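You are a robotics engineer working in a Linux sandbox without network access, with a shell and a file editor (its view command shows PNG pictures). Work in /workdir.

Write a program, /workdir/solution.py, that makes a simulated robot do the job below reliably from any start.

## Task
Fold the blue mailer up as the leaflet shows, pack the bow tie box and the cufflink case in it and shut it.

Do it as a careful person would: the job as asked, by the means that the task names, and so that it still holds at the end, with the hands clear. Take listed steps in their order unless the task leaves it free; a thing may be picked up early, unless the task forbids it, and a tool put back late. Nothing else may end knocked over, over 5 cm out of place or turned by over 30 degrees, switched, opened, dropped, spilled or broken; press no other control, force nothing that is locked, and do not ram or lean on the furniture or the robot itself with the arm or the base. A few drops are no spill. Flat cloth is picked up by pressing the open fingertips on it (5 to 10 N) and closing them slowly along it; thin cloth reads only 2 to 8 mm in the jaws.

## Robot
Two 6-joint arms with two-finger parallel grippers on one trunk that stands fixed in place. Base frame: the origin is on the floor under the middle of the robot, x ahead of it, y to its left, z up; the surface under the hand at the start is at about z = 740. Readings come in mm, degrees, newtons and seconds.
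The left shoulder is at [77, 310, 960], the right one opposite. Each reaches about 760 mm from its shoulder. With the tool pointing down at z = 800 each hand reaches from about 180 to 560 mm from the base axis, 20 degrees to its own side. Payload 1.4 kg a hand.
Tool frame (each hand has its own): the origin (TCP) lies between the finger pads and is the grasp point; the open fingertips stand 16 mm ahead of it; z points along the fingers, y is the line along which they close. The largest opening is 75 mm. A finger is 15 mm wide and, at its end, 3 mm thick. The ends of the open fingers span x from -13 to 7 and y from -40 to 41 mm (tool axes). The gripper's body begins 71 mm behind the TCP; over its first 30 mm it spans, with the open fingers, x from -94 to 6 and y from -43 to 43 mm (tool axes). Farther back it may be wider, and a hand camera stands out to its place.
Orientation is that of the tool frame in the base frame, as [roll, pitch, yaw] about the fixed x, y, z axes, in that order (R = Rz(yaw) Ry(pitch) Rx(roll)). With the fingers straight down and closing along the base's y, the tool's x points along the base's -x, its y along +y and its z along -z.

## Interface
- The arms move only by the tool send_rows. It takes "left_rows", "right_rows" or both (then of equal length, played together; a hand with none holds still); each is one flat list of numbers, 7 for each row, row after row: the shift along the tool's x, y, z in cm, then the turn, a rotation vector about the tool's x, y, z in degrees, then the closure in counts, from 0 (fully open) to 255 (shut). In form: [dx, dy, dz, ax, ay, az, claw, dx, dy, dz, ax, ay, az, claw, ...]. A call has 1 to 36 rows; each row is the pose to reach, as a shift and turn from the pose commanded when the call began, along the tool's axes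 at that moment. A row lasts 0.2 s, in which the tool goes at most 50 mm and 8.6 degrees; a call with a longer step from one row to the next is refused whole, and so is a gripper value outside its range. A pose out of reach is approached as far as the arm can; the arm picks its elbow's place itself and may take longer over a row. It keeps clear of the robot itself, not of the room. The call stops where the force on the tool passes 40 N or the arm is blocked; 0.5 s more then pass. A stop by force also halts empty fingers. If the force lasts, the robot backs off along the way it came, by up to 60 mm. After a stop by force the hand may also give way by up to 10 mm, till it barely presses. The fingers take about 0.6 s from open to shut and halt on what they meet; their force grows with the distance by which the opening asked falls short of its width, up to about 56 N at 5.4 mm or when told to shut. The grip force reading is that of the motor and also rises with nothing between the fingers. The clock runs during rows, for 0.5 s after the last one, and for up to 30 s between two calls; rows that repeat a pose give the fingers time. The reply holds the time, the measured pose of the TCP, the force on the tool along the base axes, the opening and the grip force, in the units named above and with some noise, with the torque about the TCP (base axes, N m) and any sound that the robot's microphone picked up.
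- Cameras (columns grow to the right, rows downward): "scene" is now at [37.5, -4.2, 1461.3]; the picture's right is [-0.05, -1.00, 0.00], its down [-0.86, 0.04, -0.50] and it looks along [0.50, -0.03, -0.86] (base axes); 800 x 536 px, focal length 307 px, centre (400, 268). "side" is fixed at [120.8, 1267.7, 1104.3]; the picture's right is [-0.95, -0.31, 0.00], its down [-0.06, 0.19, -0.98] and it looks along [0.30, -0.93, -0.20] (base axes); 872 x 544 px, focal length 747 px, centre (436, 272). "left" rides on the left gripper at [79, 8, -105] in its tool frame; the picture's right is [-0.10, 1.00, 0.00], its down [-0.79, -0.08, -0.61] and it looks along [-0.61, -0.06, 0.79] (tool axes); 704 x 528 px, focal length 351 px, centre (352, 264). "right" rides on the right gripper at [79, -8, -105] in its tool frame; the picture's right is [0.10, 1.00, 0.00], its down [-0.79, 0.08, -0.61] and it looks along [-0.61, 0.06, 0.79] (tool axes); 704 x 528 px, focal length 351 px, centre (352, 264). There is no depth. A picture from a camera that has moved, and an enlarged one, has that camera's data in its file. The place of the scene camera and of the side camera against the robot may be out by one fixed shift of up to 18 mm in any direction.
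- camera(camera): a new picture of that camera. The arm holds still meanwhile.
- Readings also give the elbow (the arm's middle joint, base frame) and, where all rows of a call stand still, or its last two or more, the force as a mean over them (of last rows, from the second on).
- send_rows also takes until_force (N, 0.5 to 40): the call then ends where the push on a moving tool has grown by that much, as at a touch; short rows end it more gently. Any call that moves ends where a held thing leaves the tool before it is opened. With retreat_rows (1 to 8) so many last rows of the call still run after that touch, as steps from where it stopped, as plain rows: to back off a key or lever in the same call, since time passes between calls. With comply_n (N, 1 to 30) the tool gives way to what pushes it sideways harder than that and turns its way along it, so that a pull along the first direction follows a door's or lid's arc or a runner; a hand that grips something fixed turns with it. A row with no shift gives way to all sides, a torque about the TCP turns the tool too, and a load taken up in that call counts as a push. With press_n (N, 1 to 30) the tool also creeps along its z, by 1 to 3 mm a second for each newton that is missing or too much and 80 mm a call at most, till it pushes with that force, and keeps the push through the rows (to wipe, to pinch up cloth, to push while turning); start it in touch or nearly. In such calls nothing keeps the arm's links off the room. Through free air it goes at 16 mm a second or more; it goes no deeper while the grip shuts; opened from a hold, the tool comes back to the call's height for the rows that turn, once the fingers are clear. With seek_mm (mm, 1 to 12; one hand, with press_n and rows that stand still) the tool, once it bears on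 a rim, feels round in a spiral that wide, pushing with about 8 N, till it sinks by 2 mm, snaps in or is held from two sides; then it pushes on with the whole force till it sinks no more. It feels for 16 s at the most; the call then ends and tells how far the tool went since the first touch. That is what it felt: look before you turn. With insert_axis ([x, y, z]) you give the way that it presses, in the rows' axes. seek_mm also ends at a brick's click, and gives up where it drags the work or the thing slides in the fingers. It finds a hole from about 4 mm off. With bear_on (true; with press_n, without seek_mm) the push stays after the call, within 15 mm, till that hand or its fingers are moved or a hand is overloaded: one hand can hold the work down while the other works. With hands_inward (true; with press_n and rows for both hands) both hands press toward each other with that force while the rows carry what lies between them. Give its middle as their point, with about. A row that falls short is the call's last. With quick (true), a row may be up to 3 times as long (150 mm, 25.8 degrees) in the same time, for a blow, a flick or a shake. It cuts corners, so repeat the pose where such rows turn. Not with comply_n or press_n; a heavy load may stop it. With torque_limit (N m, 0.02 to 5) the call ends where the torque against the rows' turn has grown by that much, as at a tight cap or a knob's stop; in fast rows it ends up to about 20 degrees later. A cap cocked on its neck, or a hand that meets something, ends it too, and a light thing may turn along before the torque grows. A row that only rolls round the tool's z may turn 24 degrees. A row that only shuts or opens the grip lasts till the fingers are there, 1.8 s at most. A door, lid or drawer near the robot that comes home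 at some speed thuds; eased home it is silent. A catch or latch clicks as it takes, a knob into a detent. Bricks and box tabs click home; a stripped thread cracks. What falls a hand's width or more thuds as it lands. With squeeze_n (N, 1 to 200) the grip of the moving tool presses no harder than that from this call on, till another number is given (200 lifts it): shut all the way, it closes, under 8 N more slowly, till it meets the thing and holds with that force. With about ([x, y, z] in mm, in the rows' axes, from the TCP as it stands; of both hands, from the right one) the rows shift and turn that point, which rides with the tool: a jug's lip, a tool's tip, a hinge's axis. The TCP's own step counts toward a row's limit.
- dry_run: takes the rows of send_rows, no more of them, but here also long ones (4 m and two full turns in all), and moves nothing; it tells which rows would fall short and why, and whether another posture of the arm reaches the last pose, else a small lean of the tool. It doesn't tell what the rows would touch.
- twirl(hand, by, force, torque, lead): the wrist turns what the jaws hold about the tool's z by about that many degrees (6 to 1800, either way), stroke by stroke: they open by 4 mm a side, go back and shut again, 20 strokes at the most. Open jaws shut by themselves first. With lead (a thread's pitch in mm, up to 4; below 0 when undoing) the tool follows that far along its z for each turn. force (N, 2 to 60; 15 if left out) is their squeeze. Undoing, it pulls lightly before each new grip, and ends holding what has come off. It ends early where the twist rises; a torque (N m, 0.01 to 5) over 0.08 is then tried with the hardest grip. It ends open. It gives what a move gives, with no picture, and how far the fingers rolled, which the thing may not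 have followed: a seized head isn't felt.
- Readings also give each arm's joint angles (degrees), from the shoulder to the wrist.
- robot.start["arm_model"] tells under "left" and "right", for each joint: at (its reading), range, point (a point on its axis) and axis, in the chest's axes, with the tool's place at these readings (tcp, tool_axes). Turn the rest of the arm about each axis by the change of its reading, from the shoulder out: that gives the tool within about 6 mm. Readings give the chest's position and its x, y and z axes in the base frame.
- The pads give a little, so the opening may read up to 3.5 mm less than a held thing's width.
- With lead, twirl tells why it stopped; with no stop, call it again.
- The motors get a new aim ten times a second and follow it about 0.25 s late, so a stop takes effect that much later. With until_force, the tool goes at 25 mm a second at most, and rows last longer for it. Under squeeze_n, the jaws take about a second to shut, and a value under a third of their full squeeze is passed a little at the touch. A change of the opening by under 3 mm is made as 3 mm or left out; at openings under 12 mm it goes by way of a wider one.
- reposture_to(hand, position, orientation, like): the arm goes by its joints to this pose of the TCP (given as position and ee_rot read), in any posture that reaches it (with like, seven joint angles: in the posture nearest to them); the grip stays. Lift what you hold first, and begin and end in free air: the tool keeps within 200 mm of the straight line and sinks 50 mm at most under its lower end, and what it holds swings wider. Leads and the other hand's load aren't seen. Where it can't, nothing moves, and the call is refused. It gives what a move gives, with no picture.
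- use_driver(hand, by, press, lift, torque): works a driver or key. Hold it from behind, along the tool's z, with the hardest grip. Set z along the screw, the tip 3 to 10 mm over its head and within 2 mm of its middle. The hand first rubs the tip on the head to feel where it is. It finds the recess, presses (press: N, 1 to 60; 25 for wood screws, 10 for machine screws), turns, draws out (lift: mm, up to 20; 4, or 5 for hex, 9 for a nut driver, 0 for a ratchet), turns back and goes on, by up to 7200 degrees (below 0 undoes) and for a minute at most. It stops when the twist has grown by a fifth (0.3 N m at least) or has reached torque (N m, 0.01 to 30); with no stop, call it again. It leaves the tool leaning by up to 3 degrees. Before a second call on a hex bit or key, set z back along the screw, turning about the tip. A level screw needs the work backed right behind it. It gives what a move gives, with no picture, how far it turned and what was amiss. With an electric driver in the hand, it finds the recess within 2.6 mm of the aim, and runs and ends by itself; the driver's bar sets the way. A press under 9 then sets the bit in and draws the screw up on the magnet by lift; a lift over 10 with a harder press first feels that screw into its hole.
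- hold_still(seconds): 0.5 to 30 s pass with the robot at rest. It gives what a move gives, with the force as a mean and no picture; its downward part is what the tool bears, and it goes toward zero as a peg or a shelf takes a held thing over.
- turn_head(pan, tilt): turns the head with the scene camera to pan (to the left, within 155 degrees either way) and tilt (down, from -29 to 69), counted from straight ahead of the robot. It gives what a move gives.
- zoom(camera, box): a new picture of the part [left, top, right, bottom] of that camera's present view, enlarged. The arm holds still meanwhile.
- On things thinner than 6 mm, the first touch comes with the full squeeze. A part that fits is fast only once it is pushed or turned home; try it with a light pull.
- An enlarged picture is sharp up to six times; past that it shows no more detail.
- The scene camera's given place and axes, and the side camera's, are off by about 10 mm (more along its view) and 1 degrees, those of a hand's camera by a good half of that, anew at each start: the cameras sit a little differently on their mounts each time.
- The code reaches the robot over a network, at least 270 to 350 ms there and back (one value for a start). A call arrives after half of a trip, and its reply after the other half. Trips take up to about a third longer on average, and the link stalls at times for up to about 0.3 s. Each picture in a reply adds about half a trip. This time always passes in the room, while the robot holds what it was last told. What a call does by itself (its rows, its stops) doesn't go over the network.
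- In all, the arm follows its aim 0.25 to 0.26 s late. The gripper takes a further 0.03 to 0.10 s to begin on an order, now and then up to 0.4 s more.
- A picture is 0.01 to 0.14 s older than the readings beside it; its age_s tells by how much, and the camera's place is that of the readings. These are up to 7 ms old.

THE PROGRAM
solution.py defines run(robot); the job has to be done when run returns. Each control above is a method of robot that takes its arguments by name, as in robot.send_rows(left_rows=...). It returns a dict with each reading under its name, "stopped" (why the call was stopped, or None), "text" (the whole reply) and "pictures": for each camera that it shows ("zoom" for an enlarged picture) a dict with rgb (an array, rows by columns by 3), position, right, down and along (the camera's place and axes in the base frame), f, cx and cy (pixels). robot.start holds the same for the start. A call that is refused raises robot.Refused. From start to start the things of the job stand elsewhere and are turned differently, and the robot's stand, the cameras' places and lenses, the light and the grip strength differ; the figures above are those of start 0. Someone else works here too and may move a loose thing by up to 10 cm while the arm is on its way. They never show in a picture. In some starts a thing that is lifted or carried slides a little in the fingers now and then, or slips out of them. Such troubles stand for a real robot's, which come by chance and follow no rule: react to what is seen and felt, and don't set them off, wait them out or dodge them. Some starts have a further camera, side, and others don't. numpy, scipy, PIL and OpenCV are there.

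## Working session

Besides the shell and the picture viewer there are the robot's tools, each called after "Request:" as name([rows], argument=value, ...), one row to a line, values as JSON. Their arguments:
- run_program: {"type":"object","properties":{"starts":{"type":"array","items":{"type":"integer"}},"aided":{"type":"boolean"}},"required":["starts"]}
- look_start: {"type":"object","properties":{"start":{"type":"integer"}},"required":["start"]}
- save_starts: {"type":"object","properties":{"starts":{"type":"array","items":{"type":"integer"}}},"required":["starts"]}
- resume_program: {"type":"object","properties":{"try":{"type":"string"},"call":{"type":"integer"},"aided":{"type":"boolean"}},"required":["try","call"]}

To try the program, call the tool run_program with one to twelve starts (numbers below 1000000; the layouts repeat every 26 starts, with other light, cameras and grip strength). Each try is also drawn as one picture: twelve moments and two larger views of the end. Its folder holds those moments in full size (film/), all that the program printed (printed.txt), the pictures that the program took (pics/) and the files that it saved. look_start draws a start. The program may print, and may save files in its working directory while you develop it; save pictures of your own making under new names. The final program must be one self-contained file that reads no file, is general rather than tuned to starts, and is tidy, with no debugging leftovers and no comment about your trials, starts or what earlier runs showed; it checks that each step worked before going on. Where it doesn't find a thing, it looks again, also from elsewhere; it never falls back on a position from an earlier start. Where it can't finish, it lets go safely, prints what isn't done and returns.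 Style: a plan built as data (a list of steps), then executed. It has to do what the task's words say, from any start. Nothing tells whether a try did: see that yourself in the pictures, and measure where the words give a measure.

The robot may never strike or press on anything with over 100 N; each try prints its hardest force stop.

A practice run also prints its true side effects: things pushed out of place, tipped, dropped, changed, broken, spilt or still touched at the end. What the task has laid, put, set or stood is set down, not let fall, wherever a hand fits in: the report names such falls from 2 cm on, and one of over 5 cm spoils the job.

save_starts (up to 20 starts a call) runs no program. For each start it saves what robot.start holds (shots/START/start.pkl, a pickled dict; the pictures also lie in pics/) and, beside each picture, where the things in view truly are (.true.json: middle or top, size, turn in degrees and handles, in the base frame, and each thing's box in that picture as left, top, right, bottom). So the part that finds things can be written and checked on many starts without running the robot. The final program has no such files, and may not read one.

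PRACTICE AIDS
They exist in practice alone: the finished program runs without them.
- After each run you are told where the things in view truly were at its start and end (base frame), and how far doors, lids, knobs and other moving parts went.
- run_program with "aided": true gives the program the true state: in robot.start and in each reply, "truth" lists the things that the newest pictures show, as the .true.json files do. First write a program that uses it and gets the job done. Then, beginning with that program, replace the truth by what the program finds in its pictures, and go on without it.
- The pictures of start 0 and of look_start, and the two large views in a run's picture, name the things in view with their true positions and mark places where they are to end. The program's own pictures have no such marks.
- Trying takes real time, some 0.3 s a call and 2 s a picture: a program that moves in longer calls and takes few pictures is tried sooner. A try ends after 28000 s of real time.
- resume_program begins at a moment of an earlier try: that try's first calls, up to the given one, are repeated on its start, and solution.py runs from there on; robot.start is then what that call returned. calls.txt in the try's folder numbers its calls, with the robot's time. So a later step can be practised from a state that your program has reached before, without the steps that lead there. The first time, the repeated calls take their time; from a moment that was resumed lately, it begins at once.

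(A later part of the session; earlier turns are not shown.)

```bash
cd /workdir && sed -n 1,270p src/4_moves.py
```

```text
# ---------------------------------------------------------------- manoeuvres

UPRIGHT = tool_axes(-Z, -X)
CREEP = 12  # seconds for which a crease is held so that it keeps about 0.6 of its fold
ITEM_SQUEEZE = 12
PINCHES = (9.4, 9.0, 9.8, 8.6)  # openings that bring a rolled side wall's tabs over their slots
Hold = namedtuple('Hold', 'lengthwise leans offset')
Grasp = namedtuple('Grasp', 'goal lookout lean height')
HUB = vec(0, 50, 0)
DRAG_SPOTS = [vec(0, -95, CARD), vec(0, 270, CARD)] + [
    vec(side * u, v, CARD) for side in SIDES
    for u, v in ((120, -90), (135, 0), (205, 0), (120, 90), (112, 190))]


def outward(side):
    """The base direction toward an arm's own side."""
    return -side * Y


def leaning(side, sideways, ahead=0.0, camera=-X):
    """Tool axes pointing down, the hand leaning to its own side and back toward the robot."""
    return tool_axes(-Z - outward(side) * np.tan(np.radians(sideways))
                     + X * np.tan(np.radians(ahead)), camera)


def slanted(out, tilt, camera, lean=0.0):
    """Tool axes pointing down, the hand tilted toward `out` and leaning toward its camera."""
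    return tool_axes((-out * sin(tilt) - Z * cos(tilt)) * cos(lean) - camera * sin(lean), camera)


class Workbench:
    """What the robot knows of the table, and the manoeuvres, each built as a list of moves."""

    def __init__(self, robot):
        self.rig = Rig(robot)
        self.arms = self.rig.arms
        self.mailer, self.edge = None, None

    def at(self, point, hand, finger=None, **how):
        """A goal given in the mailer's frame, for the fingertip on the side `finger` if named."""
        axes = self.mailer.axes
        if finger is not None:
            how['lever'] = hand[:, 1] * np.sign(hand[:, 1] @ finger) * how['opening'] / 2
            point = point - how['lever']
        for key in ('force', 'lever'):
            how[key] = axes @ how.get(key, np.zeros(3))
        return goal(self.mailer.world(point), axes @ hand, **how)

    def on(self, panel, angles, point, hand, **how):
        """A goal given on the flat blank, carried along by a panel at these angles."""
        axes, origin = self.mailer.but(angles).frames()[panel]
        return goal(origin + axes @ point, axes @ hand, **how)

    def spot(self, panel, radius, angles, shift=0.0):
        """A point `radius` from a panel's crease, were the creases at these angles, and the way
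        in which folding moves it. Both are in the mailer's frame."""
        axes, origin = self.mailer.but(angles).frames()[panel]
        point = origin + axes @ (PANELS[panel].hinge + radius * PANELS[panel].outward + shift)
        return self.mailer.local(point), axes[:, 2] @ self.mailer.axes

    def push(self, panel, radius, angles, hand, force=0.0, shift=0.0, step=15, **how):
        """The goal at which a fingertip holds a panel, from its outer face, at these angles."""
        point, way = self.spot(panel, radius, angles, shift)
        return self.at(point - CARD * way, hand, force=force * way, step=step, **how)

    def clicked(self, side):
        """Whether both tabs of a side wall have been heard; the left wall is rolled first."""
        return self.rig.clicks >= 2 * (1 + SIDES.index(side))

    def aside(self, side, **how):
        """Where a hand waits, out of the scene camera's view of the work."""
        how.setdefault('opening', self.arms[side].opening)
        return goal(vec(260, 0, TABLE + 180) + 480 * outward(side), UPRIGHT, step=45, swing=True,
                    **how)

    def drag_path(self, side, tips):
        """The goals of a fingertip that presses on the blank along a track, if the arm can."""
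        if min(tip[0] for tip in tips) < max(self.edge + 20, 240):
            return None
        for sideways, ahead, camera in ((22, 15, -X), (15, 32, -X), (22, 5, outward(side) - X / 2),
                                        (35, 0, outward(side))):
            hand = leaning(side, sideways, ahead, camera)
            path = [goal(b, hand, force=4 * unit(b - a) - 8 * Z, step=15)
                    for a, b in zip(tips[:1] + tips, tips)]
            if self.arms[side].reaches(*path, path[0].but(50 * Z), path[-1].but(50 * Z)):
                return path

    def drag_strokes(self, poses):
        """The ways of sliding the blank through these poses under two fingertips, best first."""
        def each(goals, kind=move, **options):
            return kind({side: goals(path) for side, path in zip(SIDES, pair)}, **options)

        def idle(at, height, step):
            return at.but(height * Z, force=np.zeros(3), step=step)

        def width(paths):
            left, right = (np.array([g.tip for g in path]) for path in paths)
            apart = np.min(left[:, 1] - right[:, 1])
            return min(apart, 250) + np.linalg.norm(left[0] - right[0]) if apart > 150 else 0

        paths = [filter(None, [self.drag_path(side, [pose.world(spot) for pose in poses])
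                               for spot in DRAG_SPOTS]) for side in SIDES]
        for pair in sorted(filter(width, itertools.product(*paths)), key=width, reverse=True):
            yield [each(lambda p: [idle(p[0], 50, 45).but(swing=True), idle(p[0], 10, 30)], hover),
                   each(lambda p: [idle(p[0], 0, 8), *p], firm=True),
                   each(lambda p: p[-1:], firm=True, rest=1),
                   each(lambda p: [idle(p[-1], 0, 8), idle(p[-1], 5, 8), idle(p[-1], 50, 30)])]

    def peel(self, side, panel, length, camera, shift, lean, span=OPEN, squeeze=14, top=44):
        """Bends up a flap that lies flat.

        One fingertip pins the card behind the crease, the other one bears on the flap's edge,
        and the hand rolls over the first.
        """
        hinge, out = PANELS[panel].hinge + shift + 5 * sin(lean) * Z, PANELS[panel].outward
        pin = hinge + (length - span) * out + CARD / 2 * Z

        def fingers(angle=0.0, gap=0.0, lift=0.0, bearing=1.0, opening=span, step=8, **how):
            edge = hinge + out * (length * cos(angle) + CARD / 2 * sin(angle)) \
                + Z * (length * sin(angle) - CARD / 2 * cos(angle))
            line = edge - pin - lift * Z
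            along = unit(out * line[2] - Z * (line @ out)) * cos(lean) - camera * sin(lean)
            return self.at(edge - line / 2 + gap * out, tool_axes(along, camera),
                           opening=opening, lever=line / 2 * bearing, step=step, **how)

        beside, load = fingers(gap=8, lift=6), -27 * Z - squeeze / 2.5 * out
        rolled = [fingers(angle, bearing=-1.1, opening=0, force=load, step=12)
                  for angle in np.linspace(5, top, 8)]
        let_go = rolled[-1].but(opening=OPEN)
        clear = fingers(top / 2, step=30).but(45 * Z)
        return [
            hover({side: [beside.but(70 * Z, step=45, swing=True), beside.but(12 * Z, step=30)]}),
            move({side: [beside, beside.but(force=-3 * Z),
                         fingers(gap=-1, lift=6, force=-3 * Z - 1.5 * out, step=5),
                         fingers(bearing=-0.5, force=-27 * Z)]}),
            move({side: [fingers(bearing=-0.7, opening=0, force=load)] * 4 + rolled},
                 squeeze_n=squeeze),
            move({side: [let_go, let_go, let_go.but(force=np.zeros(3)), clear]}, squeeze_n=200)]

    def raise_back_wall(self, side, near, lean):
        """Lifts the lid by its tuck flap, then presses the back wall far over and waits."""
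        hand = slanted(Y, 50, near, lean)
        holder = self.at(vec(0, -24, CARD), slanted(-Y, 55, near, 7), step=8)

        def wall(radius, angle, force=0.0, step=15):
            return self.push('back', radius, {'back': angle}, hand, force, step=step)

        under = self.at(vec(0, 289, 4), hand, step=10)
        outside = self.at(vec(0, 321, 6), hand, step=20)
        return [
            hover({-side: [holder.but(90 * Z, step=45, swing=True), holder.but(12 * Z, step=30)],
                   side: [outside.but(55 * Z, step=45, swing=True), outside]}),
            move({-side: [holder, holder.but(force=-22 * Z)]}),
            move({side: [under] + [wall(np.interp(angle, (0, 30), (228, 215)), angle, 1.2, 25)
                                   for angle in range(5, 106, 10)]
                  + [wall(170, 92, 1.5, 20), wall(52, 87, 4, 20)]}),
            move({side: [wall(52, angle, 6 + (angle - 95) / 10, 12)
                         for angle in (95, 110, 125, 135, 145, 155)] + [wall(52, 157, 16, 12)]},
                 wait=1.5 * CREEP),
            move({side: [wall(52, angle) for angle in (140, 120, 100, 70)] + [wall(130, 50, step=30)]}),
            move({-side: [holder, holder.but(20 * Z), holder.back(70, step=30).but(40 * Z)]})]

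    def raise_front_wall(self, side, near, lean):
        """Swings the front wall up by its faces, then presses it far over and waits.

        The other hand stands behind the back wall, so that the mailer cannot slide off.
        """
        def held(angle, tilt, radius=42, step=12, **how):
            point, _ = self.spot('front', radius, {'front': angle})
            return self.at(point, slanted(-Y, tilt, near, lean), step=step, **how)

        def pressed(angle, force):
            return self.push('front', 50, {'front': angle}, slanted(-Y, -12, near, lean), force,
                             opening=22, finger=-Y, step=12)

        stop = self.at(vec(0, 65, 13), slanted(Y, 54, near, lean), step=10)
        back = self.mailer.axes @ Y
        under, taken = held(24, 50, 45, opening=36, step=8), held(38, 50, force=-3 * Z, step=8)
        free = held(85, 5, 50, opening=36)
        return [
            hover({side: [under.but(-35 * back + 50 * Z, step=45, swing=True),
                          under.but(-35 * back + 3 * Z, step=30)],
                   -side: [stop.but(70 * back + 50 * Z, step=45, swing=True),
                           stop.but(20 * back, step=30)]}),
            move({-side: [stop]}),
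            move({side: [under, held(30, 50, opening=20, step=8), taken, taken, taken]}),
            move({side: [held(angle, 90 - angle, force=-8 * Z) for angle in range(45, 106, 10)]}),
            move({side: [pressed(105, 4), pressed(105, 5)]
                  + [pressed(angle, 6 + (angle - 95) / 10) for angle in (115, 125, 135, 145, 152)]},
                 wait=CREEP),
            move({side: [pressed(125, 2), pressed(100, 0), free, free.back(60, step=30)],
                  -side: [stop, stop, stop, stop.but(50 * back + 50 * Z, step=30)]})]

    def wall_grip(self, camera, shift, lean):
        """The goal at which a hand has the upright front wall between its shut fingers."""
        point, _ = self.spot('front', 34, {'front': 87}, shift)
        return self.at(point, slanted(-Y, 3, camera, lean), step=12)

    def take_wall(self, side, grip, press):
        around = grip.but(opening=40)
        return [hover({side: [around.back(40, step=45, swing=True).but(45 * Z),
                              around.back(15, step=30).but(30 * Z)]}),
                move({side: [around, grip.but(opening=14), grip, grip, grip.but(force=-press * Z)]})]

    def leave_wall(self, side, grip):
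        around = grip.but(opening=40)
        return [move({side: [grip, around, around, around.back(40, step=30).but(45 * Z)]})]

    def carry_box(self, side, camera, end):
        """Slides the mailer toward a place by its front wall, as far as one grip allows."""
        grip = self.wall_grip(camera, 0 * X, 12)
        point, hand = self.mailer.local(grip.tip), self.mailer.axes.T @ grip.axes
        change = vec(end['x'] - self.mailer['x'], end['y'] - self.mailer['y'],
                     wrap(end['yaw'] - self.mailer['yaw']))
        path, reached = [], self.mailer
        for share in np.linspace(0, 1, 13):
            body = self.mailer.but({key: self.mailer[key] + share * step
                                    for key, step in zip(PLACE, change)})
            on = goal(body.world(point), body.axes @ hand, force=-2 * Z, step=20)
            if not self.arms[side].reaches(on, on.back(40).but(45 * Z)):
                break
            path, reached = path + [on], body
        if not path:
            return 0, [], reached
        return (len(path), self.take_wall(side, grip, 2) + [move({side: path})]
                + self.leave_wall(side, path[-1].but(force=np.zeros(3))), reached)

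    def fold_ear(self, side, wall, lean, top=144):
        """Pushes an ear round into the box with a fingertip, low down, and waits."""
        panel, out = (wall + ' ear', side), PANELS[wall].outward
        hand = turn(-20 * side * Z) @ slanted(side * X, 57, -Y, lean)
        upright = 86 if wall == 'front' else self.mailer[wall]

        def pressed(angle, force=0.0, radius=42):
            return self.push(panel, radius, {panel: angle, wall: upright}, hand, force, 78 * out)

        start, away = pressed(self.mailer[panel] - 25, radius=45), self.mailer.axes @ (side * X)
        return [
            hover({side: [start.but(70 * away + 70 * Z, step=45, swing=True),
                          start.but(40 * away + 5 * Z, step=30)]}),
            move({side: [start] + [pressed(angle, 1 + angle / 90)
                                   for angle in np.linspace(self.mailer[panel], top, 10)]}, wait=CREEP),
            move({side: [pressed(100), pressed(70), pressed(60, radius=75).but(30 * away + 50 * Z)]})]

    def right_back_wall(self, side, lean):
        """Pushes the back wall, which sinks when jolted, upright by its corner."""
        hand = turn(-12 * side * Z) @ slanted(side * X, 65, -Y, lean)

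        def pressed(angle, force=0.0):
            return self.push('back', 46, {'back': angle}, hand, force, 88 * side * X, step=8)

        start, away = pressed(self.mailer['back'] - 15), self.mailer.axes @ (side * X)
        return [hover({side: [start.but(90 * away + 40 * Z, step=45, swing=True),
                              start.but(35 * away, step=30)]}),
                move({side: [start.but(step=15), pressed(80, 1), pressed(90, 3)]}, rest=3),
                move({side: [pressed(85), pressed(75), pressed(72).but(90 * away + 20 * Z, step=30)]})]

    def roll_side(self, side, grip, lean):
        """Rolls a side wall up over the ears, pinches it and presses its tabs home.

        If it lies flat, the other hand, which holds the front wall, tips the box for a finger to
        get under. If it stands in an arch, the open fingers gather it up.
        """
        out, inner, away = side * X, ('inner', side), self.mailer.axes @ (side * X)
        tipped = grip.turned(self.mailer.world(-98 * out), self.mailer.axes @ (-5 * side * Y), step=8)

        def hand(tilt):
            return slanted(out, tilt, -Y, lean)
```

```bash
cd /workdir && sed -n 270,520p src/4_moves.py
```

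```text
            return slanted(out, tilt, -Y, lean)

        def pressed(outer, top, fold, radius, tilt, opening, force):
            angles = {('outer', side): outer, ('top', side): top, inner: fold}
            return self.push(inner, radius, angles, hand(tilt), force, -12 * Y, opening=opening,
                             finger=-out)

        def sweep(*stages):
            stages = np.array(stages, float)
            shares = np.arange(1, 3 * len(stages) - 2) / 3
            return [pressed(*(np.interp(share, range(len(stages)), column) for column in stages.T))
                    for share in shares]

        def gathered(distance, tilt, opening):
            return self.at(vec(distance * side, -12, 45), hand(tilt), opening=opening, finger=out,
                           step=15)

        if self.mailer[inner] > 30:
            start = gathered(190, 45, OPEN)
            rolling = [
                hover({side: [start.but(70 * Z, step=45, swing=True), start]}),
                move({side: [gathered(102, 45, OPEN), gathered(101, 30, 66), gathered(101, 15, 58),
                             gathered(102, 0, 50), pressed(90, 88, 68, 58, 0, 44, 3)]}, rest=2)]
        else:
            under = self.at(vec(214 * side, -12, 8.5), hand(50), step=8)
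            rolling = [
                hover({side: [under.but(45 * away + 60 * Z, step=45, swing=True),
                              under.but(45 * away + 2 * Z, step=30)]}),
                move({-side: [grip, tipped]}),
                move({side: [under]}),
                move({-side: [grip, grip.but(force=-15 * Z)]}),
                move({side: sweep((6, 0, 2, 40, 50, 0, 0), (22, 6, 8, 40, 50, 0, 1),
                                  (45, 15, 16, 40, 42, 24, 1.2), (70, 25, 26, 41, 30, 48, 1.5),
                                  (88, 35, 36, 44, 15, 68, 2), (90, 45, 46, 46, 3, 72, 2.5))}),
                move({side: sweep((90, 45, 46, 46, 3, 72, 2.5), (90, 58, 55, 48, 0, 68, 3),
                                  (90, 75, 62, 54, 0, 56, 3), (90, 88, 68, 58, 0, 44, 3))},
                     wait=CREEP / 2)]
        return rolling + self.stroke_side(side, lean, PINCHES[0])[1:]

    def stroke_side(self, side, lean, opening):
        """Closes the fingers lightly on a rolled side wall and strokes its tabs down into the slots."""
        away = self.mailer.axes @ (side * X)
        pinch = self.at(vec(95 * side, -12, 23), slanted(side * X, 0, -Y, lean), opening=opening, step=10)
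        loose, low = pinch.but(-9 * away, opening=30), pinch.but(-12 * Z, force=-13 * Z, step=3)
        released = pinch.but(-12 * Z, opening=30, step=30)
        return [hover({side: [loose.but(130 * Z, step=45, swing=True), loose.but(65 * Z, step=30)]}),
                move({side: [loose, pinch.but(-5 * away, opening=20), pinch.but(opening=15)]}, rest=1),
                move({side: [pinch]}, rest=5),
                move({side: [low]}, rest=4, unless=lambda: self.clicked(side)),
                move({side: [low.but(force=np.zeros(3))] + [released] * 3
                      + [released.but(74 * Z), released.but(102 * Z + 40 * away)]})]

    def seat_tabs(self, side, lean):
        """Presses on a rolled side wall from above, over each of its tabs."""
        tops = [self.at(vec(side * 92, v, 71), slanted(-Y, 8, side * X, lean), step=8)
                for v in (-30, 18)]
        return [hover({side: [tops[0].but(70 * Z, step=45, swing=True), tops[0].but(12 * Z, step=30)]}),
                *(move({side: [top.but(12 * Z), top, *[top.but(force=-22 * Z)] * 5, top, top.but(12 * Z)]})
                  for top in tops),
                move({side: [tops[0].but(60 * Z, step=30)]})]

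    def wing_grip(self, side, wing, lid, lean=37, **how):
        hand = tool_axes(-Y * cos(lean) - side * X * sin(lean), side * X)
        return self.on(('wing', side), {('wing', side): wing, 'lid': lid},
                       vec(side * 131, 200, CARD / 2), hand, **{'step': 14, **how})

    def fold_wings(self, end):
        """Twists both wings forward at once and draws the lid down by them, into the box."""
        def both(path, kind=move):
            return kind({side: path(side) for side in SIDES})

        def taken(side):
            return self.wing_grip(side, max(self.mailer['wing', side], 20), lid)

        def around(side):
            lying = self.wing_grip(side, self.mailer['wing', side], self.mailer['lid'])
            return taken(side).but(tip=lying.tip, opening=50)

        def closing(side):
            return taken(side).but(0.6 * (around(side).tip - taken(side).tip), opening=25)

        lid = max(self.mailer['lid'], 6)
        return [
            both(lambda s: [around(s).back(65, step=45, swing=True), around(s).back(35, step=30)], hover),
            both(lambda s: [around(s), closing(s)] + [taken(s)] * 3),
            both(lambda s: [self.wing_grip(s, wing, lid) for wing in
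                            np.linspace(max(self.mailer['wing', s], 20), 93, 9)[1:]]),
            both(lambda s: [self.wing_grip(s, 93, angle) for angle in np.linspace(lid, end, 6)]
                 + [self.wing_grip(s, 89, end)])]

    def lower_lid(self, side, lean, lid, end):
        """One hand leaves its wing and presses the lid further down by the tuck flap."""
        def pressed(angle, bend=6, force=0.0):
            return self.push('tuck', 22, {'lid': angle, 'tuck': self.mailer['tuck'] + bend},
                             slanted(-Y, 0, side * X, lean), force, step=12)

        land, away = pressed(lid - 2, 0), self.mailer.axes @ (side * X)
        return [move({side: self.leave_wing(side, lid)}),
                hover({side: [land.but(150 * away + 50 * Z, step=45, swing=True),
                              land.but(35 * Z, step=30), land.but(15 * Z, step=30)]}),
                move({side: [land]}),
                move({-side: self.leave_wing(-side, lid)}),
                move({side: [pressed(angle, force=angle / 45) for angle in np.linspace(lid, end, 6)]},
                     wait=CREEP),
                move({side: [pressed(angle, 0) for angle in np.linspace(end - 8, 28, 5)]
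                      + [pressed(28, 0).but(40 * Z, step=30)]})]

    def leave_wing(self, side, lid):
        around = self.wing_grip(side, 89, lid, opening=18)
        return [around, around, around.back(30),
                around.back(30, step=30).but(self.mailer.axes @ (90 * side * X) + 25 * Z)]

    def corner(self, side, lean, lid, tuck, radius, tilt, force, roof=0.0):
        """The goal at which the nearer fingertip holds the tuck flap at these angles, while
        the other finger lies `roof` above the lid."""
        opening = min((radius * sin(tuck) + 2 + roof) / cos(lid - tilt), OPEN)
        point, _ = self.spot('tuck', radius, {'lid': lid, 'tuck': tuck})
        hinge, _ = self.spot('lid', 0, {})
        at = self.push('tuck', radius, {'lid': lid, 'tuck': tuck}, slanted(-Y, tilt, side * X, lean),
                       step=12, opening=opening, finger=-Y)
        return at.but(force=self.mailer.axes @ unit(hinge - point) * force)

    def backstop(self, side, tilt):
        """The goal at which a fingertip stands behind the back wall, and the ways there and away."""
        back, away = self.mailer.axes @ Y, self.mailer.axes @ (side * X)
        stop = self.at(vec(0, 66 + 14 * sin(tilt), 56), slanted(-Y, tilt, side * X, 40), step=10)
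        way = [stop.but(190 * away - 10 * back + 60 * Z, step=45, swing=True),
               stop.but(130 * away + 18 * back + 30 * Z, step=30), stop.but(18 * back, step=30)]
        return stop, way, way[:0:-1]

    def fold_tuck(self, side, lean, stop_tilt):
        """Folds the tuck flap by pushing its free edge toward the lid's hinge."""
        def edge(lid, tuck, tilt, force, gap=0.0):
            point, _ = self.spot('tuck', 61, {'lid': lid, 'tuck': tuck})
            hinge, _ = self.spot('lid', 0, {})
            return self.at(point - vec(0, 5 + gap, 17), slanted(-Y, tilt, side * X, lean),
                           force=force * unit(hinge - point), step=10)

        def sweep(start, end):
            stages = np.linspace(start, end, 4)[1:]
            return move({side: [edge(*stage) for stage in stages],
                         -side: [stop.but(force=-0.9 * stage[3] * back) for stage in stages]},
                        firm=True)

        back, away = self.mailer.axes @ Y, self.mailer.axes @ (side * X)
        stop, come, leave = self.backstop(-side, stop_tilt)
        lid, tuck = self.mailer['lid'], self.mailer['tuck']
        stages = [(lid, tuck, -12, 0), (lid, tuck + 8, -12, 6), (lid - 3, 45, -10, 7),
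                  (50, 70, -5, 6), (48, 95, 0, 4.5), (46, 115, 8, 4)]
        before = edge(*stages[0], gap=18)
        return [hover({side: [before.but(150 * away + 50 * Z, step=45, swing=True),
                              before.but(40 * Z, step=30), before], -side: come}),
                move({side: [edge(*stages[0], gap=1)], -side: [stop]}, firm=True),
                *(sweep(a, b) for a, b in zip(stages, stages[1:])),
                move({side: [edge(*stages[-1])], -side: [stop.but(force=-3.6 * back)]}, firm=True,
                     wait=CREEP / 2),
                move({side: [edge(48, 95, 0, 2), edge(48, 70, -5, 0), edge(48, 55, -5, 0, 12),
                             edge(48, 55, -5, 0, 12).but(70 * Z + 60 * away, step=30)],
                      -side: [stop.but(force=-2 * back), stop] + leave})]

    def shut_lid(self, side, lean, stop_tilt):
        def corner(*stage):
            return self.corner(side, lean, *stage)

        def sweep(start, end):
            stages = np.linspace(start, end, 4)[1:]
            return move({side: [corner(*stage) for stage in stages],
                         -side: [stop.but(force=-0.75 * stage[4] * back) for stage in stages]}, firm=True)

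        def roof(angle, force):
            return self.push('lid', 98, {'lid': angle}, slanted(-Y, 30, side * X, lean), force,
                             step=10, opening=55, finger=Y)

        back, away = self.mailer.axes @ Y, self.mailer.axes @ (side * X)
        stop, come, leave = self.backstop(-side, stop_tilt)
        lid, tuck = self.mailer['lid'], self.mailer['tuck']
        stages = [(lid, tuck - 3, 48, 36, 0, 15), (lid, 85, 48, 40, 2.5, 10),
                  (lid, 100, 46, 43, 4, 6), (52, 110, 45, 45, 5, 0), (60, 109, 38, 47, 6, 0),
                  (67, 105, 31, 48, 6, 0), (72, 100, 25, 48, 4, 0)]
        land = corner(*stages[0])
        return [
            hover({side: [land.but(150 * away + 60 * Z - 15 * back, step=45, swing=True), land.but(40 * Z - 15 * back, step=30),
                          land.but(8 * Z - 12 * back, step=30)],
                   -side: come}),
            move({side: [land], -side: [stop]}, firm=True),
            *(sweep(a, b) for a, b in zip(stages, stages[1:])),
            move({side: [roof(72, 3), roof(80, 4), roof(91, 5), roof(91, 8)], -side: [stop]}, wait=CREEP),
            move({side: [roof(90, 0), roof(80, 0), roof(60, 0)]}),
            move({side: [roof(60, 0).but(60 * Z, step=30)], -side: leave})]

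    def press_lid(self, side, lean):
        """Presses the lid home near its front edge."""
        def pressed(angle, force=0.0):
            return self.push('lid', 100, {'lid': angle}, slanted(-Y, 0, side * X, lean), force, step=10)

        above = pressed(self.mailer['lid'] - 6)
        return [hover({side: [above.but(70 * Z, step=45, swing=True), above.but(10 * Z, step=30)]}),
                move({side: [above, pressed(85, 3), pressed(89, 5)]}, wait=CREEP),
                move({side: [pressed(85), pressed(70).but(50 * Z, step=30)]})]

    def grasps(self, body, side, hold):
        """The ways of taking an item."""
        to_arm = (shoulder(side) - body.origin) @ body.axes
        for tilt, lean, sign in itertools.product((0, 6, -6, 11, -11), hold.leans, SIDES):
            camera, across = (sign * Y, X) if hold.lengthwise else (sign * X, Y)
            across, height = across * np.sign(across @ to_arm), 4.5 + 25 * abs(sin(tilt))
            tip = (height + self.mailer.floor_under(body.origin)) * Z - hold.offset * camera
            hand, steep = (body.axes @ slanted(across, tilt, camera, angle)
                           for angle in (lean, 0 if hold.lengthwise else lean))
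            yield Grasp(goal(body.world(tip), hand, step=10),
                        goal(body.world(78 * Z), steep, OPEN, step=45), lean, height)

    def shoves(self, body, side, item):
        """The ways of pushing an item some way toward a place where its arm can take it."""
        wanted = unit(vec(400, 0, TABLE) + 330 * outward(side) - body.origin)
        to_arm = unit((shoulder(side) - body.origin) * vec(1, 1, 0))
        for veer, tilt, camera in itertools.product((0, 35, -35, 70, -70), (15, 30, 45, -15, -30),
                                                    (to_arm, outward(side), -outward(side))):
            way = turn(veer * Z) @ wanted
            depth = np.max(footprint(item) @ (way @ body.axes)[:2])
            overhang = max(tilt * (to_arm @ way), tilt / 2, 0)
            behind = goal(body.origin + 10 * Z - (depth + 15 + overhang) * way,
                          slanted(to_arm, tilt, camera), step=12)
            end, off = behind.but(85 * way), behind.but(70 * way)
            if behind.tip[0] > STAND - 15:
                yield [hover({side: [behind.but(70 * Z, step=45, swing=True),
                                     behind.but(25 * Z, step=30)]}),
                       move({side: [behind, end, off, off.but(70 * Z, step=30)]})]

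    def pick_up(self, side, grasp, width):
        around = grasp.but(opening=min(width + 20, OPEN))
        return [move({side: [around.but(32 * Z, step=25)]}, firm=True, rest=1),
                move({side: [around]}, firm=True, tolerance=9),
                move({side: [grasp]}, firm=True, rest=5, squeeze_n=ITEM_SQUEEZE)]

    def set_down(self, side, route, width, slide=0.0):
        """Carries an item along a route, slides it a little, sets it down and draws back."""
        *way, place = route
        up, end = unit(way[-1].tip - place.tip), place.but(slide, step=5)
        around = end.but(opening=min(width + 7, OPEN), step=20)
        return [move({side: way + [place.but(30 * up, step=20)]}, firm=True, rest=1, carrying=True),
                move({side: [place.but(24 * up)]}, firm=True, rest=1, carrying=True),
                move({side: [place.but(6 * up), end.but(6 * up), end.but(force=-2 * Z)]},
                     firm=True, carrying=True),
                move({side: [around] * 3}, firm=True, squeeze_n=200),
                move({side: [around.but(20 * up), around.but(85 * up, step=35)]})]
```

```bash
cd /workdir && cat src/3_motion.py; sed -n 95,185p src/5_job.py
```

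```text
# ---------------------------------------------------------------- motion

OPEN = 75.0
JOINT_STIFFNESS = np.radians(vec(80, 80, 80, 20, 20, 20)) * 1000  # N mm for each degree
JOINT_FRICTION = vec(0.3, 0.7, 0.55, 0.3, 0.42, 0.48)  # degrees by which a joint trails


class Goal(namedtuple('Goal', 'tip axes opening force lever step swing')):
    """A fingertip pose in the base frame, and the force to exert at `lever` from the tip.

    It is reached at `step` mm a row, in a straight line or, with `swing`, joint by joint.
    """

    def but(self, shift=0, **changes):
        return self._replace(**{'tip': self.tip + shift, **changes})

    def back(self, distance, **changes):
        return self.but(-distance * self.axes[:, 2], **changes)

    def turned(self, pivot, spin, **changes):
        return self.but(tip=pivot + turn(spin) @ (self.tip - pivot), axes=turn(spin) @ self.axes,
                        **changes)


def goal(tip, axes, opening=0.0, force=(0, 0, 0), lever=(0, 0, 0), step=30, swing=False):
    return Goal(vec(*tip), axes, opening, vec(*force), vec(*lever), step, swing)


def clears_stand(side, joints):
    """Whether the hand camera and the wrist keep off the robot's own stand."""
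    tip, axes, _ = forward(side, joints)
    camera, wrist = tip + axes @ vec(79, 0, -121), tip - axes @ LINKS[5]
    return (camera[0] > 208 or camera[2] > 895) and wrist[0] > 190


Move = namedtuple('Move', 'paths free options')


def move(paths, **options):
    """One call's worth of motion: a list of goals for each hand that takes part."""
    return Move(paths, False, options)


def hover(paths, **options):
    """A move that ends in free air, where the arms' sag can be learnt."""
    return Move(paths, True, options)


class Arm:
    """Turns goals into rows, making up for the soft joints and their friction."""

    def __init__(self, side, reply):
        self.side, self.name = side, 'left' if side == LEFT else 'right'
        self.model = Kinematics(side)
        self.sag, self.slack = np.zeros(6), np.zeros(6)
        self.read(reply)
        self.opening, self.adrift = OPEN, False
        self.give_in()

    def read(self, reply):
        self.joints = np.delete(reply[self.name + '_joint angles'], 2).astype(float)
        self.width = reply[self.name + '_grip_width']
        self.push = vec(*reply.get(self.name + '_mean force', reply[self.name + '_force']))

    def give_in(self):
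        """Takes the place where the arm stands as the one commanded."""
        self.aim, self.sent = self.joints.copy(), self.joints.copy()
        self.strain = np.zeros(6)
        self.force, self.lever = np.zeros((2, 3))

    @property
    def tip(self):
        return self.model.pose(self.joints)[0]

    def here(self, **changes):
        """The goal that was last aimed at."""
        return goal(*self.model.pose(self.aim), self.opening, self.force, self.lever).but(**changes)

    def reaches(self, *goals):
        return all(joints is not None and clears_stand(self.side, joints)
                   for joints in (self.model.joints(g.tip, g.axes) for g in goals))

    def solve(self, tip, axes):
        joints = self.model.joints(tip, axes)
        if joints is None:
            raise Setback(f'the {self.name} arm cannot reach {np.round(tip)}')
        return joints

    def rows_needed(self, start, end):
        a, b = self.solve(start.tip, start.axes), self.solve(end.tip, end.axes)
        poses = [self.model.pose(a + (b - a) * k / 6) for k in range(7)] if end.swing \
            else [start[:2], end[:2]]
        way = sum(np.linalg.norm(q[0] - p[0]) for p, q in zip(poses, poses[1:]))
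        angle = sum(np.linalg.norm(rotvec(p[1].T @ q[1])) for p, q in zip(poses, poses[1:]))
        return int(np.ceil(max(way / end.step, angle / min(7, end.step / 2), 0.1,
                               np.linalg.norm(end.force - start.force) / 9)))

    def between(self, start, end, share):
        if end.swing:
            a, b = self.solve(start.tip, start.axes), self.solve(end.tip, end.axes)
            joints = a + (b - a) * share
        else:
            joints = self.solve(start.tip + (end.tip - start.tip) * share,
                                start.axes @ turn(share * rotvec(start.axes.T @ end.axes)))
        return (joints, start.force + (end.force - start.force) * share,
                start.lever + (end.lever - start.lever) * share, end.opening)

    def loaded(self, joints, force, lever):
        """The joint angles to ask for so that the arm stands at these and exerts the force."""
        tip, _, hinges = forward(self.side, joints)
        torque = vec(*(np.cross(axis, tip + lever - place) @ force for place, axis in hinges))
        return joints + self.sag + torque / JOINT_STIFFNESS

    def command(self, joints, force, lever, opening):
        """Aims at the next state, and gives the joint angles to ask for on the way there."""
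        self.slack = np.clip(self.slack + (joints - self.aim) / 0.2, -1, 1)
        self.aim, self.force, self.lever, self.opening = joints, force, lever, opening
        return self.loaded(joints, force, lever) + self.strain + self.slack * JOINT_FRICTION

    def tcp(self, joints):
        tip, axes, _ = forward(self.side, joints)
        return tip - axes @ TCP_TO_TIP, axes

    def stride(self, a, b):
        """The step between two commands, as a share of the longest that a row may take."""
        (p, turned), (q, axes) = self.tcp(a), self.tcp(b)
        return max(np.linalg.norm(q - p) / 48, np.linalg.norm(rotvec(turned.T @ axes)) / 8.2)

    def row(self, joints, opening):
        (origin, frame), (place, axes) = self.tcp(self.sent), self.tcp(joints)
        return [float(value) for value in (*((place - origin) @ frame / 10),
                                           *rotvec(frame.T @ axes),
                                           round(255 * (1 - opening / OPEN)))]


SHORTFALL = re.compile(r'\(row (\d+):.*?short by ([\d.]+) mm and ([\d.]+) degrees')


def as_rows(arms, commands):
    """The robot's arguments for a list of commands, each with joints and opening for every arm."""
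    return {arm.name + '_rows': [value for command in commands for value in arm.row(*command[k])]
            for k, arm in enumerate(arms)}


class Rig:
    """The two arms, the cameras and the microphone."""

    def __init__(self, robot):
        self.robot = robot
        self.arms = {side: Arm(side, robot.start) for side in SIDES}
        self.overview, self.clicks = None, 0

    def call(self, control, **arguments):
        try:
            reply = getattr(self.robot, control)(**arguments)
        except self.robot.Refused as refusal:
            raise Setback(f'{control} was refused: {refusal}') from refusal
        self.clicks += str(reply.get('heard')).count('click')
        if 'left_joint angles' in reply:
            for arm in self.arms.values():
                arm.read(reply)
        return reply

    def move(self, paths, rest=0, wait=0, firm=False, tolerance=np.inf, unless=bool, **options):
        """Takes each hand through its list of goals; hands keep time goal by goal.

        The last goal is kept for `rest` rows and `wait` seconds more.
        What the arms fall short of a firm move's end is made up for in the next firm move.
        """
        if unless():
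            return
        arms = [self.arms[side] for side in paths]
        starts, plan = [arm.here() for arm in arms], []
        for index in range(max(map(len, paths.values()))):
            ends = [path[min(index, len(path) - 1)] for path in paths.values()]
            count = max(arm.rows_needed(a, b) for arm, a, b in zip(arms, starts, ends))
            plan += [[arm.between(a, b, (k + 1) / count) for arm, a, b in zip(arms, starts, ends)]
                     for k in range(count)]
            starts = ends
        commands = []
        for index, states in enumerate(plan + plan[-1:] * rest):
            for arm in () if firm else arms:
                arm.strain *= 1 - 1 / max(min(len(plan), 4) - index, 1)
            commands.append([(arm.command(*state), arm.opening) for arm, state in zip(arms, states)])
        self.send(arms, commands, **options)
        if wait:
            self.call('hold_still', seconds=wait)
        if any(np.linalg.norm(arm.tip - arm.here().tip) > tolerance for arm in arms):
            raise Setback('something is in the way of the fingers')
        for arm in arms if firm else ():
            arm.strain = np.clip(arm.strain + 0.8 * (arm.aim - arm.joints), -5, 5)

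    def send(self, arms, commands, carrying=False, **options):
        """Sends joint commands as rows.

        Card that slips from the fingers does not end the move, nor does a row that falls just
        short. At any stop the robot drops the commands of both arms, so they are given anew.
        """
        while commands:
            rows, last = [], [arm.sent for arm in arms]
            for asked in commands:
                count = 1 + int(max(arm.stride(a, b) for arm, a, (b, _) in zip(arms, last, asked)))
                rows += [[(a + (b - a) * (k + 1) / count, opening)
                          for a, (b, opening) in zip(last, asked)] for k in range(count)]
                last = [joints for joints, _ in asked]
            played = min(len(rows), 36)
            reply = self.call('send_rows', **options, **as_rows(arms, rows[:played]))
            stopped, short = reply['stopped'], SHORTFALL.search(reply['text'])
            slip = None if carrying else re.search(r'row (\d+).*left the tool', stopped or '')
            if short or slip:
                played = min(int((short or slip)[1]), len(rows) - bool(slip))
            for arm, (joints, _) in zip(arms, rows[played - 1]):
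                arm.sent = joints
            idle = {arm: arm.sent for arm in self.arms.values() if arm not in arms}
            for arm in self.arms.values() if stopped else ():
                arm.sent, arm.adrift = arm.joints.copy(), True
            if stopped and not slip:
                for arm in self.arms.values():
                    arm.give_in()
                raise Setback(f'a move was {stopped}')
            if short and (float(short[2]) > 18 or float(short[3]) > 7):
                raise Setback('a move fell short')
            for arm, joints in idle.items() if stopped else ():
                self.send([arm], [[(joints, arm.opening)]])
            commands = rows[played:]

    def play(self, *moves):
        for paths, free, options in moves:
            self.move(paths, **options)
            for side in paths if free else ():
                arm = self.arms[side]
                arm.sag += np.clip(0.6 * (arm.aim - arm.joints), -0.3, 0.3)

    def can_play(self, moves):
        return all(self.arms[side].reaches(*path) for m in moves for side, path in m.paths.items())

    def rehearse(self, moves):
        """Whether the robot itself finds the ends of these moves in reach and clear of itself."""
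        goals, commands = {side: arm.here() for side, arm in self.arms.items()}, []
        for paths, _, _ in moves:
            goals.update({side: path[-1] for side, path in paths.items()})
            commands.append([(arm.loaded(arm.solve(g.tip, g.axes), g.force, g.lever), g.opening)
                             for arm, g in zip(self.arms.values(), goals.values())])
        with contextlib.suppress(Setback):
            reply = self.call('dry_run', **as_rows(self.arms.values(), commands))
            return 'every row is in reach' in reply['text']

    def choose(self, candidates):
        """The first list of moves that the arms can follow, if possible with nothing short."""
        feasible = list(itertools.islice(filter(self.can_play, candidates), 6))
        if not feasible:
            raise OutOfReach('the work is out of reach')
        return next(filter(self.rehearse, feasible), feasible[0])

    def pin_down(self, side, target):
        """Goes to a goal by an absolute order, which makes the commanded pose known exactly."""
        arm = self.arms[side]
        joints = arm.solve(target.tip, target.axes)
        place, axes = arm.tcp(joints)
        angles = Rotation.from_matrix(axes).as_euler('xyz', degrees=True)
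        self.call('reposture_to', hand=arm.name, position=place.tolist(), orientation=angles.tolist())
        arm.give_in()
        arm.aim, arm.sent, arm.adrift = joints, joints, False

    def scene(self):
        """The scene camera's whole view."""
        self.overview = View(self.call('camera', camera='scene')['pictures']['scene'])
        return self.overview

    def closeup(self, points, margin):
        """The scene camera's enlarged view of some points and a margin round them."""
        view, points = self.overview, np.atleast_2d(points)
        pixels = view.project(points)
        low, high = pixels.min(0), pixels.max(0)
        half = (high - low) / 2 + margin * view.scale(points.mean(0))
        half = view.size * min(np.max(half / view.size), 0.5)
        middle = np.clip((low + high) / 2, half, view.size - half)
        box = [int(round(value)) for value in (*(middle - half), *(middle + half))]
        picture = self.call('zoom', camera='scene', box=box)['pictures']['zoom']
        return View(picture, view.camera, view.horizon)

    def snapshot(self, side):
        """A hand camera's picture, with the joint readings and the camera's nominal mount."""
        arm = self.arms[side]
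        picture = self.call('camera', camera=arm.name)['pictures'][arm.name]
        view = View(picture, horizon=self.overview.horizon)
        tip, axes, _ = forward(side, arm.joints)
        mount = Camera((view.camera.place - tip) @ axes, axes.T @ view.camera.axes)
        view.camera = arm.model.camera(arm.joints, mount)
        return Snapshot(view, arm.joints, mount)
                for near in red_patches(view, item, self.edge):
                    yield view, near

        if item not in self.unsure:
            return self.items[item]
        places = [(vec(self.edge + 260, y * item.side, TABLE), 270) for y in (-380, 0, 380)]
        if item in self.items:
            places.insert(0, (self.items[item].origin, 130))
        for view, near in sightings():
            body, share = fit_item(view, item, near, self.mailer)
            if share > 0.55:
                self.items[item] = body
                self.unsure.remove(item)
                return body
        raise Setback(f'the {item.name} is not in view')

    def sight_item(self, item, side):
        """Corrects an item's place by the camera of the hand above it."""
        view, before = self.rig.snapshot(side).view, self.items[item]
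        for near in red_patches(view, item, self.edge):
            body, share = fit_item(view, item, near, self.mailer)
            if share > 0.55 and np.linalg.norm(body.origin - before.origin) < 25 \
                    and abs(wrap(body['yaw'] - before['yaw'], 180)) < 12:
                return body.but({'yaw': before['yaw'] + wrap(body['yaw'] - before['yaw'], 180)})
        raise Setback(f'the {item.name} is no longer where it was')

    # -- acting

    def perform(self, candidates):
        """Plays the first list of moves that the arms can follow, if the mailer is still there."""
        moves = self.rig.choose(candidates)
        self.rig.play(moves[0])
        view = self.rig.closeup(np.vstack(self.mailer.corners()), 100)
        swaying = [self.mailer.but({'back': self.mailer['back'] + sway}) for sway in (-7, 0, 7)]
        if stray_card(view, swaying, 12) > 900:
            raise Setback('the mailer is no longer as it was seen')
        self.rig.play(*moves[1:])

    def withdraw(self):
        """Lets go of any card, draws both hands back along their fingers and takes them aside."""
        for side, arm in self.arms.items():
            opening = min(arm.width + 20, OPEN) if arm.width > 1.5 else 0
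            free = arm.here(opening=opening, force=np.zeros(3), step=20)
            ways = [[free, free, free.back(back), free.back(back).but(up * Z, step=30)]
                    for back, up in ((50, 70), (30, 40), (0, 40), (0, 0))]
            for way in ways:
                with contextlib.suppress(Setback):
                    self.rig.play(move({side: way}, squeeze_n=200))
                    break
        for side in SIDES:
            with contextlib.suppress(Setback):
                self.rig.play(move({side: [self.aside(side)]}))
            with contextlib.suppress(Setback):
                self.rig.pin_down(side, self.aside(side))

    def survey(self):
        """Finds the table's edge and the flat blank, and corrects the scene camera's place by it."""
        for side in SIDES:
            self.rig.pin_down(side, self.aside(side))
        for pan, tilt in ((0, 62), (0, 50), (20, 62), (-20, 62)):
            self.rig.call('turn_head', pan=pan, tilt=tilt)
            view = self.rig.scene()
            self.edge = find_table_edge(view)
            view.horizon = self.edge + 510
            with contextlib.suppress(Setback):
                blank = search_mailer(view, Mailer({'x': 400}), range(0, 360, 3))
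                view = self.rig.closeup(np.vstack(blank.corners()), 45)
                blank, _ = fit_rigid(view, blank, BLANK, blue_ends, (25, 15, 10))
                seen = sight_blank(view, blank, view.camera, blank.origin, (12, 8, 5, 3, 3))
                if len(seen.points) > 0.55 * len(BLANK.points):
                    self.mailer, self.rig.overview.camera = blank, seen.camera
                    self.lid_side = LEFT if abs(wrap(blank['yaw'])) < 90 else RIGHT
                    return

    def calibrate(self, side):
        """Learns the arm's errors from hand camera pictures of the flat blank."""
        before, away, snapshots = self.mailer, outward(side), []
        middle = before.world((0, 40, 0))
        middle = vec(np.clip(middle[0], 380, 450), np.clip(middle[1], -80, 80), TABLE)
        for offset, axes in ((vec(-30, 0, 130) + 150 * away, leaning(side, 10, 0)),
                             (vec(-90, 0, 70) + 40 * away, leaning(side, 5, 28)),
                             (vec(-20, 0, 60) - 10 * away, leaning(side, 30, 12)),
                             (vec(-80, 0, 100) + 70 * away, leaning(side, 0, -10, -X - 0.6 * away)),
                             (vec(20, 0, 60) + 130 * away, leaning(side, 25, 5, away)),
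                             (vec(-40, 0, 70) + 200 * away, leaning(side, 40, 0, away - X))):
            pose = goal(middle + offset, axes, OPEN, step=45, swing=True)
            if self.arms[side].reaches(pose):
                self.rig.play(hover({side: [pose]}, rest=1))
                snapshots.append(self.rig.snapshot(side))
        self.look()
        if np.abs(self.mailer.world(BLANK.points) - before.world(BLANK.points)).max() > 2:
```

```bash
cd /workdir && cat dev/seq.py; cat dev/dbg.py; cat dev/full.py; cat dev/mk.py; ls runs | tail -30
```

```text
"""seq.py STEP KEYS RUNS...: one line per start with the true values after each traced move"""
import sys,glob,re
want=int(sys.argv[1]); keys=sys.argv[2].split(',')
for d in sum((sorted(glob.glob(f'runs/{a}*')) for a in sys.argv[3:]),[]):
    step=-1; out=[]; m0=None
    for l in open(d+'/log.txt'):
        m=re.search(r's \[(\d+)\]',l)
        if m: step=int(m[1])
        if step==want and '    . ' in l:
            v=[]
            for k in keys:
                if k=='M':
                    m=re.search(r'M\[ *([-\d.]+)',l); x=float(m[1]) if m else m0; m0=m0 or x; v.append('%+.0f'%(x-m0) if x else '?')
                else: m=re.search(r' %s=(-?\d+)'%k,l); v.append(m[1] if m else '.')
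            out.append('/'.join(v))
        if step==want and 'click' in l and 'heard' in l: out.append('*'*l.count('click'))
    if out: print(d[5:].replace('start',''),' '.join(out))


# ================================================================ development only
import pickle, base64, time, traceback
np.set_printoptions(precision=1, suppress=True, linewidth=200)
SPY = None
def print(*a): SPY.log('PRINT', *a)
class Spy:
    def __init__(s, robot, n=0):
        s.r = robot; s.start = robot.start; s.Refused = robot.Refused; s.n = n; s.f = open('log.txt', 'w'); s.T = {}; s.now = {}; s.snaps = []; s.clock = 0; s.views = []; s.side = None; s.hasside = 'side' in robot.start.get('pictures', {}) or n > 0; s.note(robot.start)
    def log(s, *a): s.f.write('%d/%.0fs ' % (s.n, s.clock) + ' '.join(map(str, a)) + '\n'); s.f.flush()
    def note(s, r):
        s.clock = r.get('clock', s.clock)
        if r.get('truth'):
            s.now = {t['name'].replace('blue mailer', '').strip(): t for t in r['truth']}; s.T.update(s.now)
        s.last = r
        for l in r['text'].split('\n'):
            if l.startswith(('stopped', 'sound', 'heard')) or 'out of reach' in l: s.log('   !!', l[:170])
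    def __getattr__(s, name):
        def call(**k):
            r = getattr(s.r, name)(**k); s.n += 1; s.note(r); return r
        return call
def short(k):
    if isinstance(k, tuple): return 'lr'[k[1] > 0] + short(k[0])
    return {'lid': 'L', 'front': 'F', 'back': 'B', 'tuck': 'T'}.get(k) or ''.join(w[0] for w in k.split())
def true_angles(T):
    out = {}
    for k, v in T.items():
        if 'now' not in v: continue
        w = k.split(); s = {'left': LEFT, 'right': RIGHT}.get(w[0]); n = ' '.join(w[1:] if s else w)
        n = {'front wall': 'front', 'back wall': 'back', 'tuck flap': 'tuck', 'lid wing': 'wing', 'outer wall': 'outer', 'wall top': 'top', 'inner wall': 'inner'}.get(n, n)
        out[(n, s) if s else n] = v['now']
    return out
def state(job, tag, *sides):
    s = job.rig.robot; m = job.mailer; only = getattr(job, 'only', None)
    t = ' '.join('%s=%.0f' % (short(k), v) for k, v in true_angles(s.now).items() if abs(v) > 2 and (not only or short(k) in only))
    for n in ('', 'bow tie box', 'cufflink case'):
        T = s.now.get(n)
        if T and n and only and 'uv' in only and s.T.get(''):
            M = s.T['']; t += ' %s=%.0f' % (n[:3], (vec(*T['centre']) - vec(*M['centre'])) @ turn(M['yaw'] * Z) @ Y)
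        if T and (n == '' or only and 'items' in only): t += ' %s%s y%.0f t%s' % (n[:3] or 'M', vec(*T['centre']), T['yaw'], T['tilt'])
    for side in sides:
        a = job.arms[side]; t = '%s%s F%s w%.1f ' % (a.name[0], m.local(a.tip), (a.push @ m.axes).round(), a.width) + t
    s.log(tag, t)
def add_snap(tag, rgb):
    s = SPY; im = cv2.resize(rgb[:, :, ::-1], (450, 300), interpolation=cv2.INTER_AREA); im = ((im / 255.) ** 0.7 * 255).astype(np.uint8)
    cv2.putText(im, '%d %s' % (s.n, tag), (5, 20), 0, 0.6, (0, 255, 255), 2); cv2.imwrite('snap_%03d.jpg' % s.n, im)
def snap(job, tag, cam='side', at=(0, 0, 60), r=140):
    s = job.rig.robot; p = job.mailer.world(at)
    if cam == 'side' and s.hasside:
        if s.side is None:
            try: s.side = View(s.camera(camera='side')['pictures']['side'])
            except Exception: s.hasside = False; return snap(job, tag, cam, at, r)
        c = s.side; h = vec(1.3, .87) * r * c.scale(p); m = np.clip(c.project(p), h, c.size - h)
        v = View(s.zoom(camera='side', box=[int(x) for x in (*(m - h), *(m + h))])['pictures']['zoom'])
    else: v = job.rig.closeup(p, r)
    add_snap(tag, v.rgb)
def keep(kind, v, **k):
    pickle.dump(dict(kind=kind, n=SPY.n, png=cv2.imencode('.jpg', v.rgb, [1, 97])[1], f=v.focal, cx=v.centre[0] + .5, cy=v.centre[1] + .5, cam=tuple(v.camera), horizon=v.horizon, truth=dict(SPY.now), **k), open('view_%03d.pkl' % SPY.n, 'wb'))
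_read = read_mailer
def read_mailer(view, guesses, groups):
    t = time.process_time(); m, share = _read(view, guesses, groups); T = SPY.now.get(''); A = true_angles(SPY.now); keys = sum(groups, ())
    SPY.log('  see %.2f %s' % (share, vec(*(m[k] for k in PLACE))), 'err %s t%s' % (vec(m['x'] - T['centre'][0], m['y'] - T['centre'][1], wrap(m['yaw'] - T['yaw'])), T['tilt']) if T else '',
            ' '.join('%s=%.0f/%s' % (short(k), m[k], '%.0f' % A[k] if k in A else '?') for k in keys), ' '.join('%s!%.0f/%.0f' % (short(k), m[k], a) for k, a in A.items() if k not in keys and abs(a - m[k]) > 6))
    keep('mailer', view, guesses=[g.state for g in guesses], groups=groups, found=m.state); add_snap('see', view.rgb)
    return m, share
_fit_item = fit_item
def fit_item(view, item, near, mailer):
    b, share = _fit_item(view, item, near, mailer); T = SPY.now.get(item.name); M = SPY.T.get('')
    if b: SPY.log('  item %s %.2f %s' % (item.name[:3], share, vec(*(b[k] for k in PLACE))), 'err %s z%.0f t%s' % (vec(b['x'] - T['centre'][0], b['y'] - T['centre'][1], wrap(b['yaw'] - T['yaw'], 180)), T['centre'][2], T['tilt']) if T else '', 'uv %s' % mailer.local(b.origin)[:2] if mailer.floor_under(b.origin) else '')
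    keep('item', view, item=item.name, near=near, mailer=mailer.state)
    return b, share
_stray = stray_card
def stray_card(view, mailer, margin):
    a = _stray(view, mailer, margin)
    if margin > 5 and a > 250: SPY.log('  stray %.0f' % a); add_snap('stray', view.rgb)
    return a
def checkpoint(job, name):
    s = job.rig.robot; o = job.rig.overview
    d = dict(n=s.n, index=name, clicks=job.rig.clicks, arms={k: dict(vars(a), model=dict(vars(a.model))) for k, a in job.arms.items()}, cam=tuple(o.camera), f=o.focal, c=o.centre, size=o.size,
             mailer=job.mailer.state, items={k.name: v.state for k, v in job.items.items()},
             rest={k: v for k, v in vars(job).items() if k not in ('rig', 'arms', 'mailer', 'items', 'unsure', 'only', 'shots')})
    pickle.dump(d, open('cp_%s.pkl' % name, 'wb'))
def begin(robot):
    global SPY
    d = pickle.loads(base64.b64decode(RESUME)) if RESUME else None
    SPY = spy = Spy(robot, d['n'] if d else 0)
    if d and 'left_joint angles' not in robot.start: spy.start = spy.hold_still(seconds=0.5)
    job = Job(spy); job.first = 0
    if d:
        for k, a in job.arms.items():
            m = d['arms'][k].pop('model'); vars(a).update(d['arms'][k]); a.strain = np.zeros(6); a.adrift = False; vars(a.model).update(m)
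        job.rig.overview = View(dict(rgb=np.zeros((d['size'][1], d['size'][0], 3), np.uint8), f=d['f'], cx=d['c'][0] + .5, cy=d['c'][1] + .5), Camera(*d['cam']))
        job.rig.overview.horizon = d['rest']['edge'] + 510; job.mailer = Mailer(d['mailer']); job.items = {i: Body(d['items'][i.name]) for i in ITEMS if i.name in d['items']}; vars(job).update(d['rest']); job.first = d.get('index', 0); job.rig.clicks = d.get('clicks', 0)
    return job
def trace(job, steps, snaps):
    """log the hands after each contact move in these plan steps; snaps: {step: (at, r)}"""
    play = Rig.play
    def traced(rig, *moves):
        for m in moves:
            play(rig, m)
            if job.step in steps and not m.free and job.mailer:
                state(job, '    .', *m.paths)
                if job.step in snaps: snap(job, 'step %d' % job.step, *snaps[job.step])
    Rig.play = traced
ONLY = {3: ('items',), 4: ('items',), 17: ('items', 'uv'), 18: ('items', 'uv'), 11: ('F', 'B', 'lfe', 'lbe'), 12: ('F', 'B', 'rfe', 'rbe'), 13: ('F', 'B', 'lo', 'lt', 'li'), 14: ('lo', 'lt', 'li'),
        15: ('F', 'B', 'ro', 'rt', 'ri'), 16: ('ro', 'rt', 'ri'), **{i: ('L', 'T', 'lw', 'rw', 'uv') for i in (19, 20, 21)}}
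def drive(job, stop=99, only=None):
    plan = make_plan(job)
    for i, step in list(enumerate(plan))[job.first:stop]:
        if only and i not in only: continue
        job.step = i; job.only = ONLY.get(i); SPY.log('[%d] %s' % (i, step.what))
        try: ok = carry_out(job, step)
        except Exception: SPY.log('CRASH', traceback.format_exc()[-900:]); return
        if not ok: SPY.log('FAILED', i); return
        if job.mailer: checkpoint(job, i + 1)
    SPY.log('DONE')
def run(robot):
    j=begin(robot); trace(j,range(3,22),{}); drive(j)
import sys,glob,base64,pickle
src=''.join(open(f).read() for f in sorted(glob.glob('src/*.py')))
if len(sys.argv)>1:
    cp=''
    if len(sys.argv)>2:
        run,name=sys.argv[2].split(':'); f=glob.glob(f'runs/{run}'+('' if 'start' in run else '*')+f'/cp_{name}.pkl')[0]; raw=open(f,'rb').read(); cp=base64.b64encode(raw).decode()
        print('resume',f.split('/')[1],pickle.loads(raw)['n'])
    src+=open('dev/dbg.py').read()+f'RESUME = {cp!r}\n'+open(sys.argv[1]).read()
compile(src,'solution.py','exec'); open('solution.py','w').write(src)
060_start12
060_start19
060_start24
060_start3
061_start0
061_start10
061_start12
061_start19
061_start24
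062_start14
062_start17
062_start2
062_start23
062_start25
062_start3
062_start5
062_start9
063_start9
064_start14
064_start27
064_start30
064_start32
064_start33
064_start34
064_start37
064_start39
064_start41
064_start42
065_start42
066_start37
```

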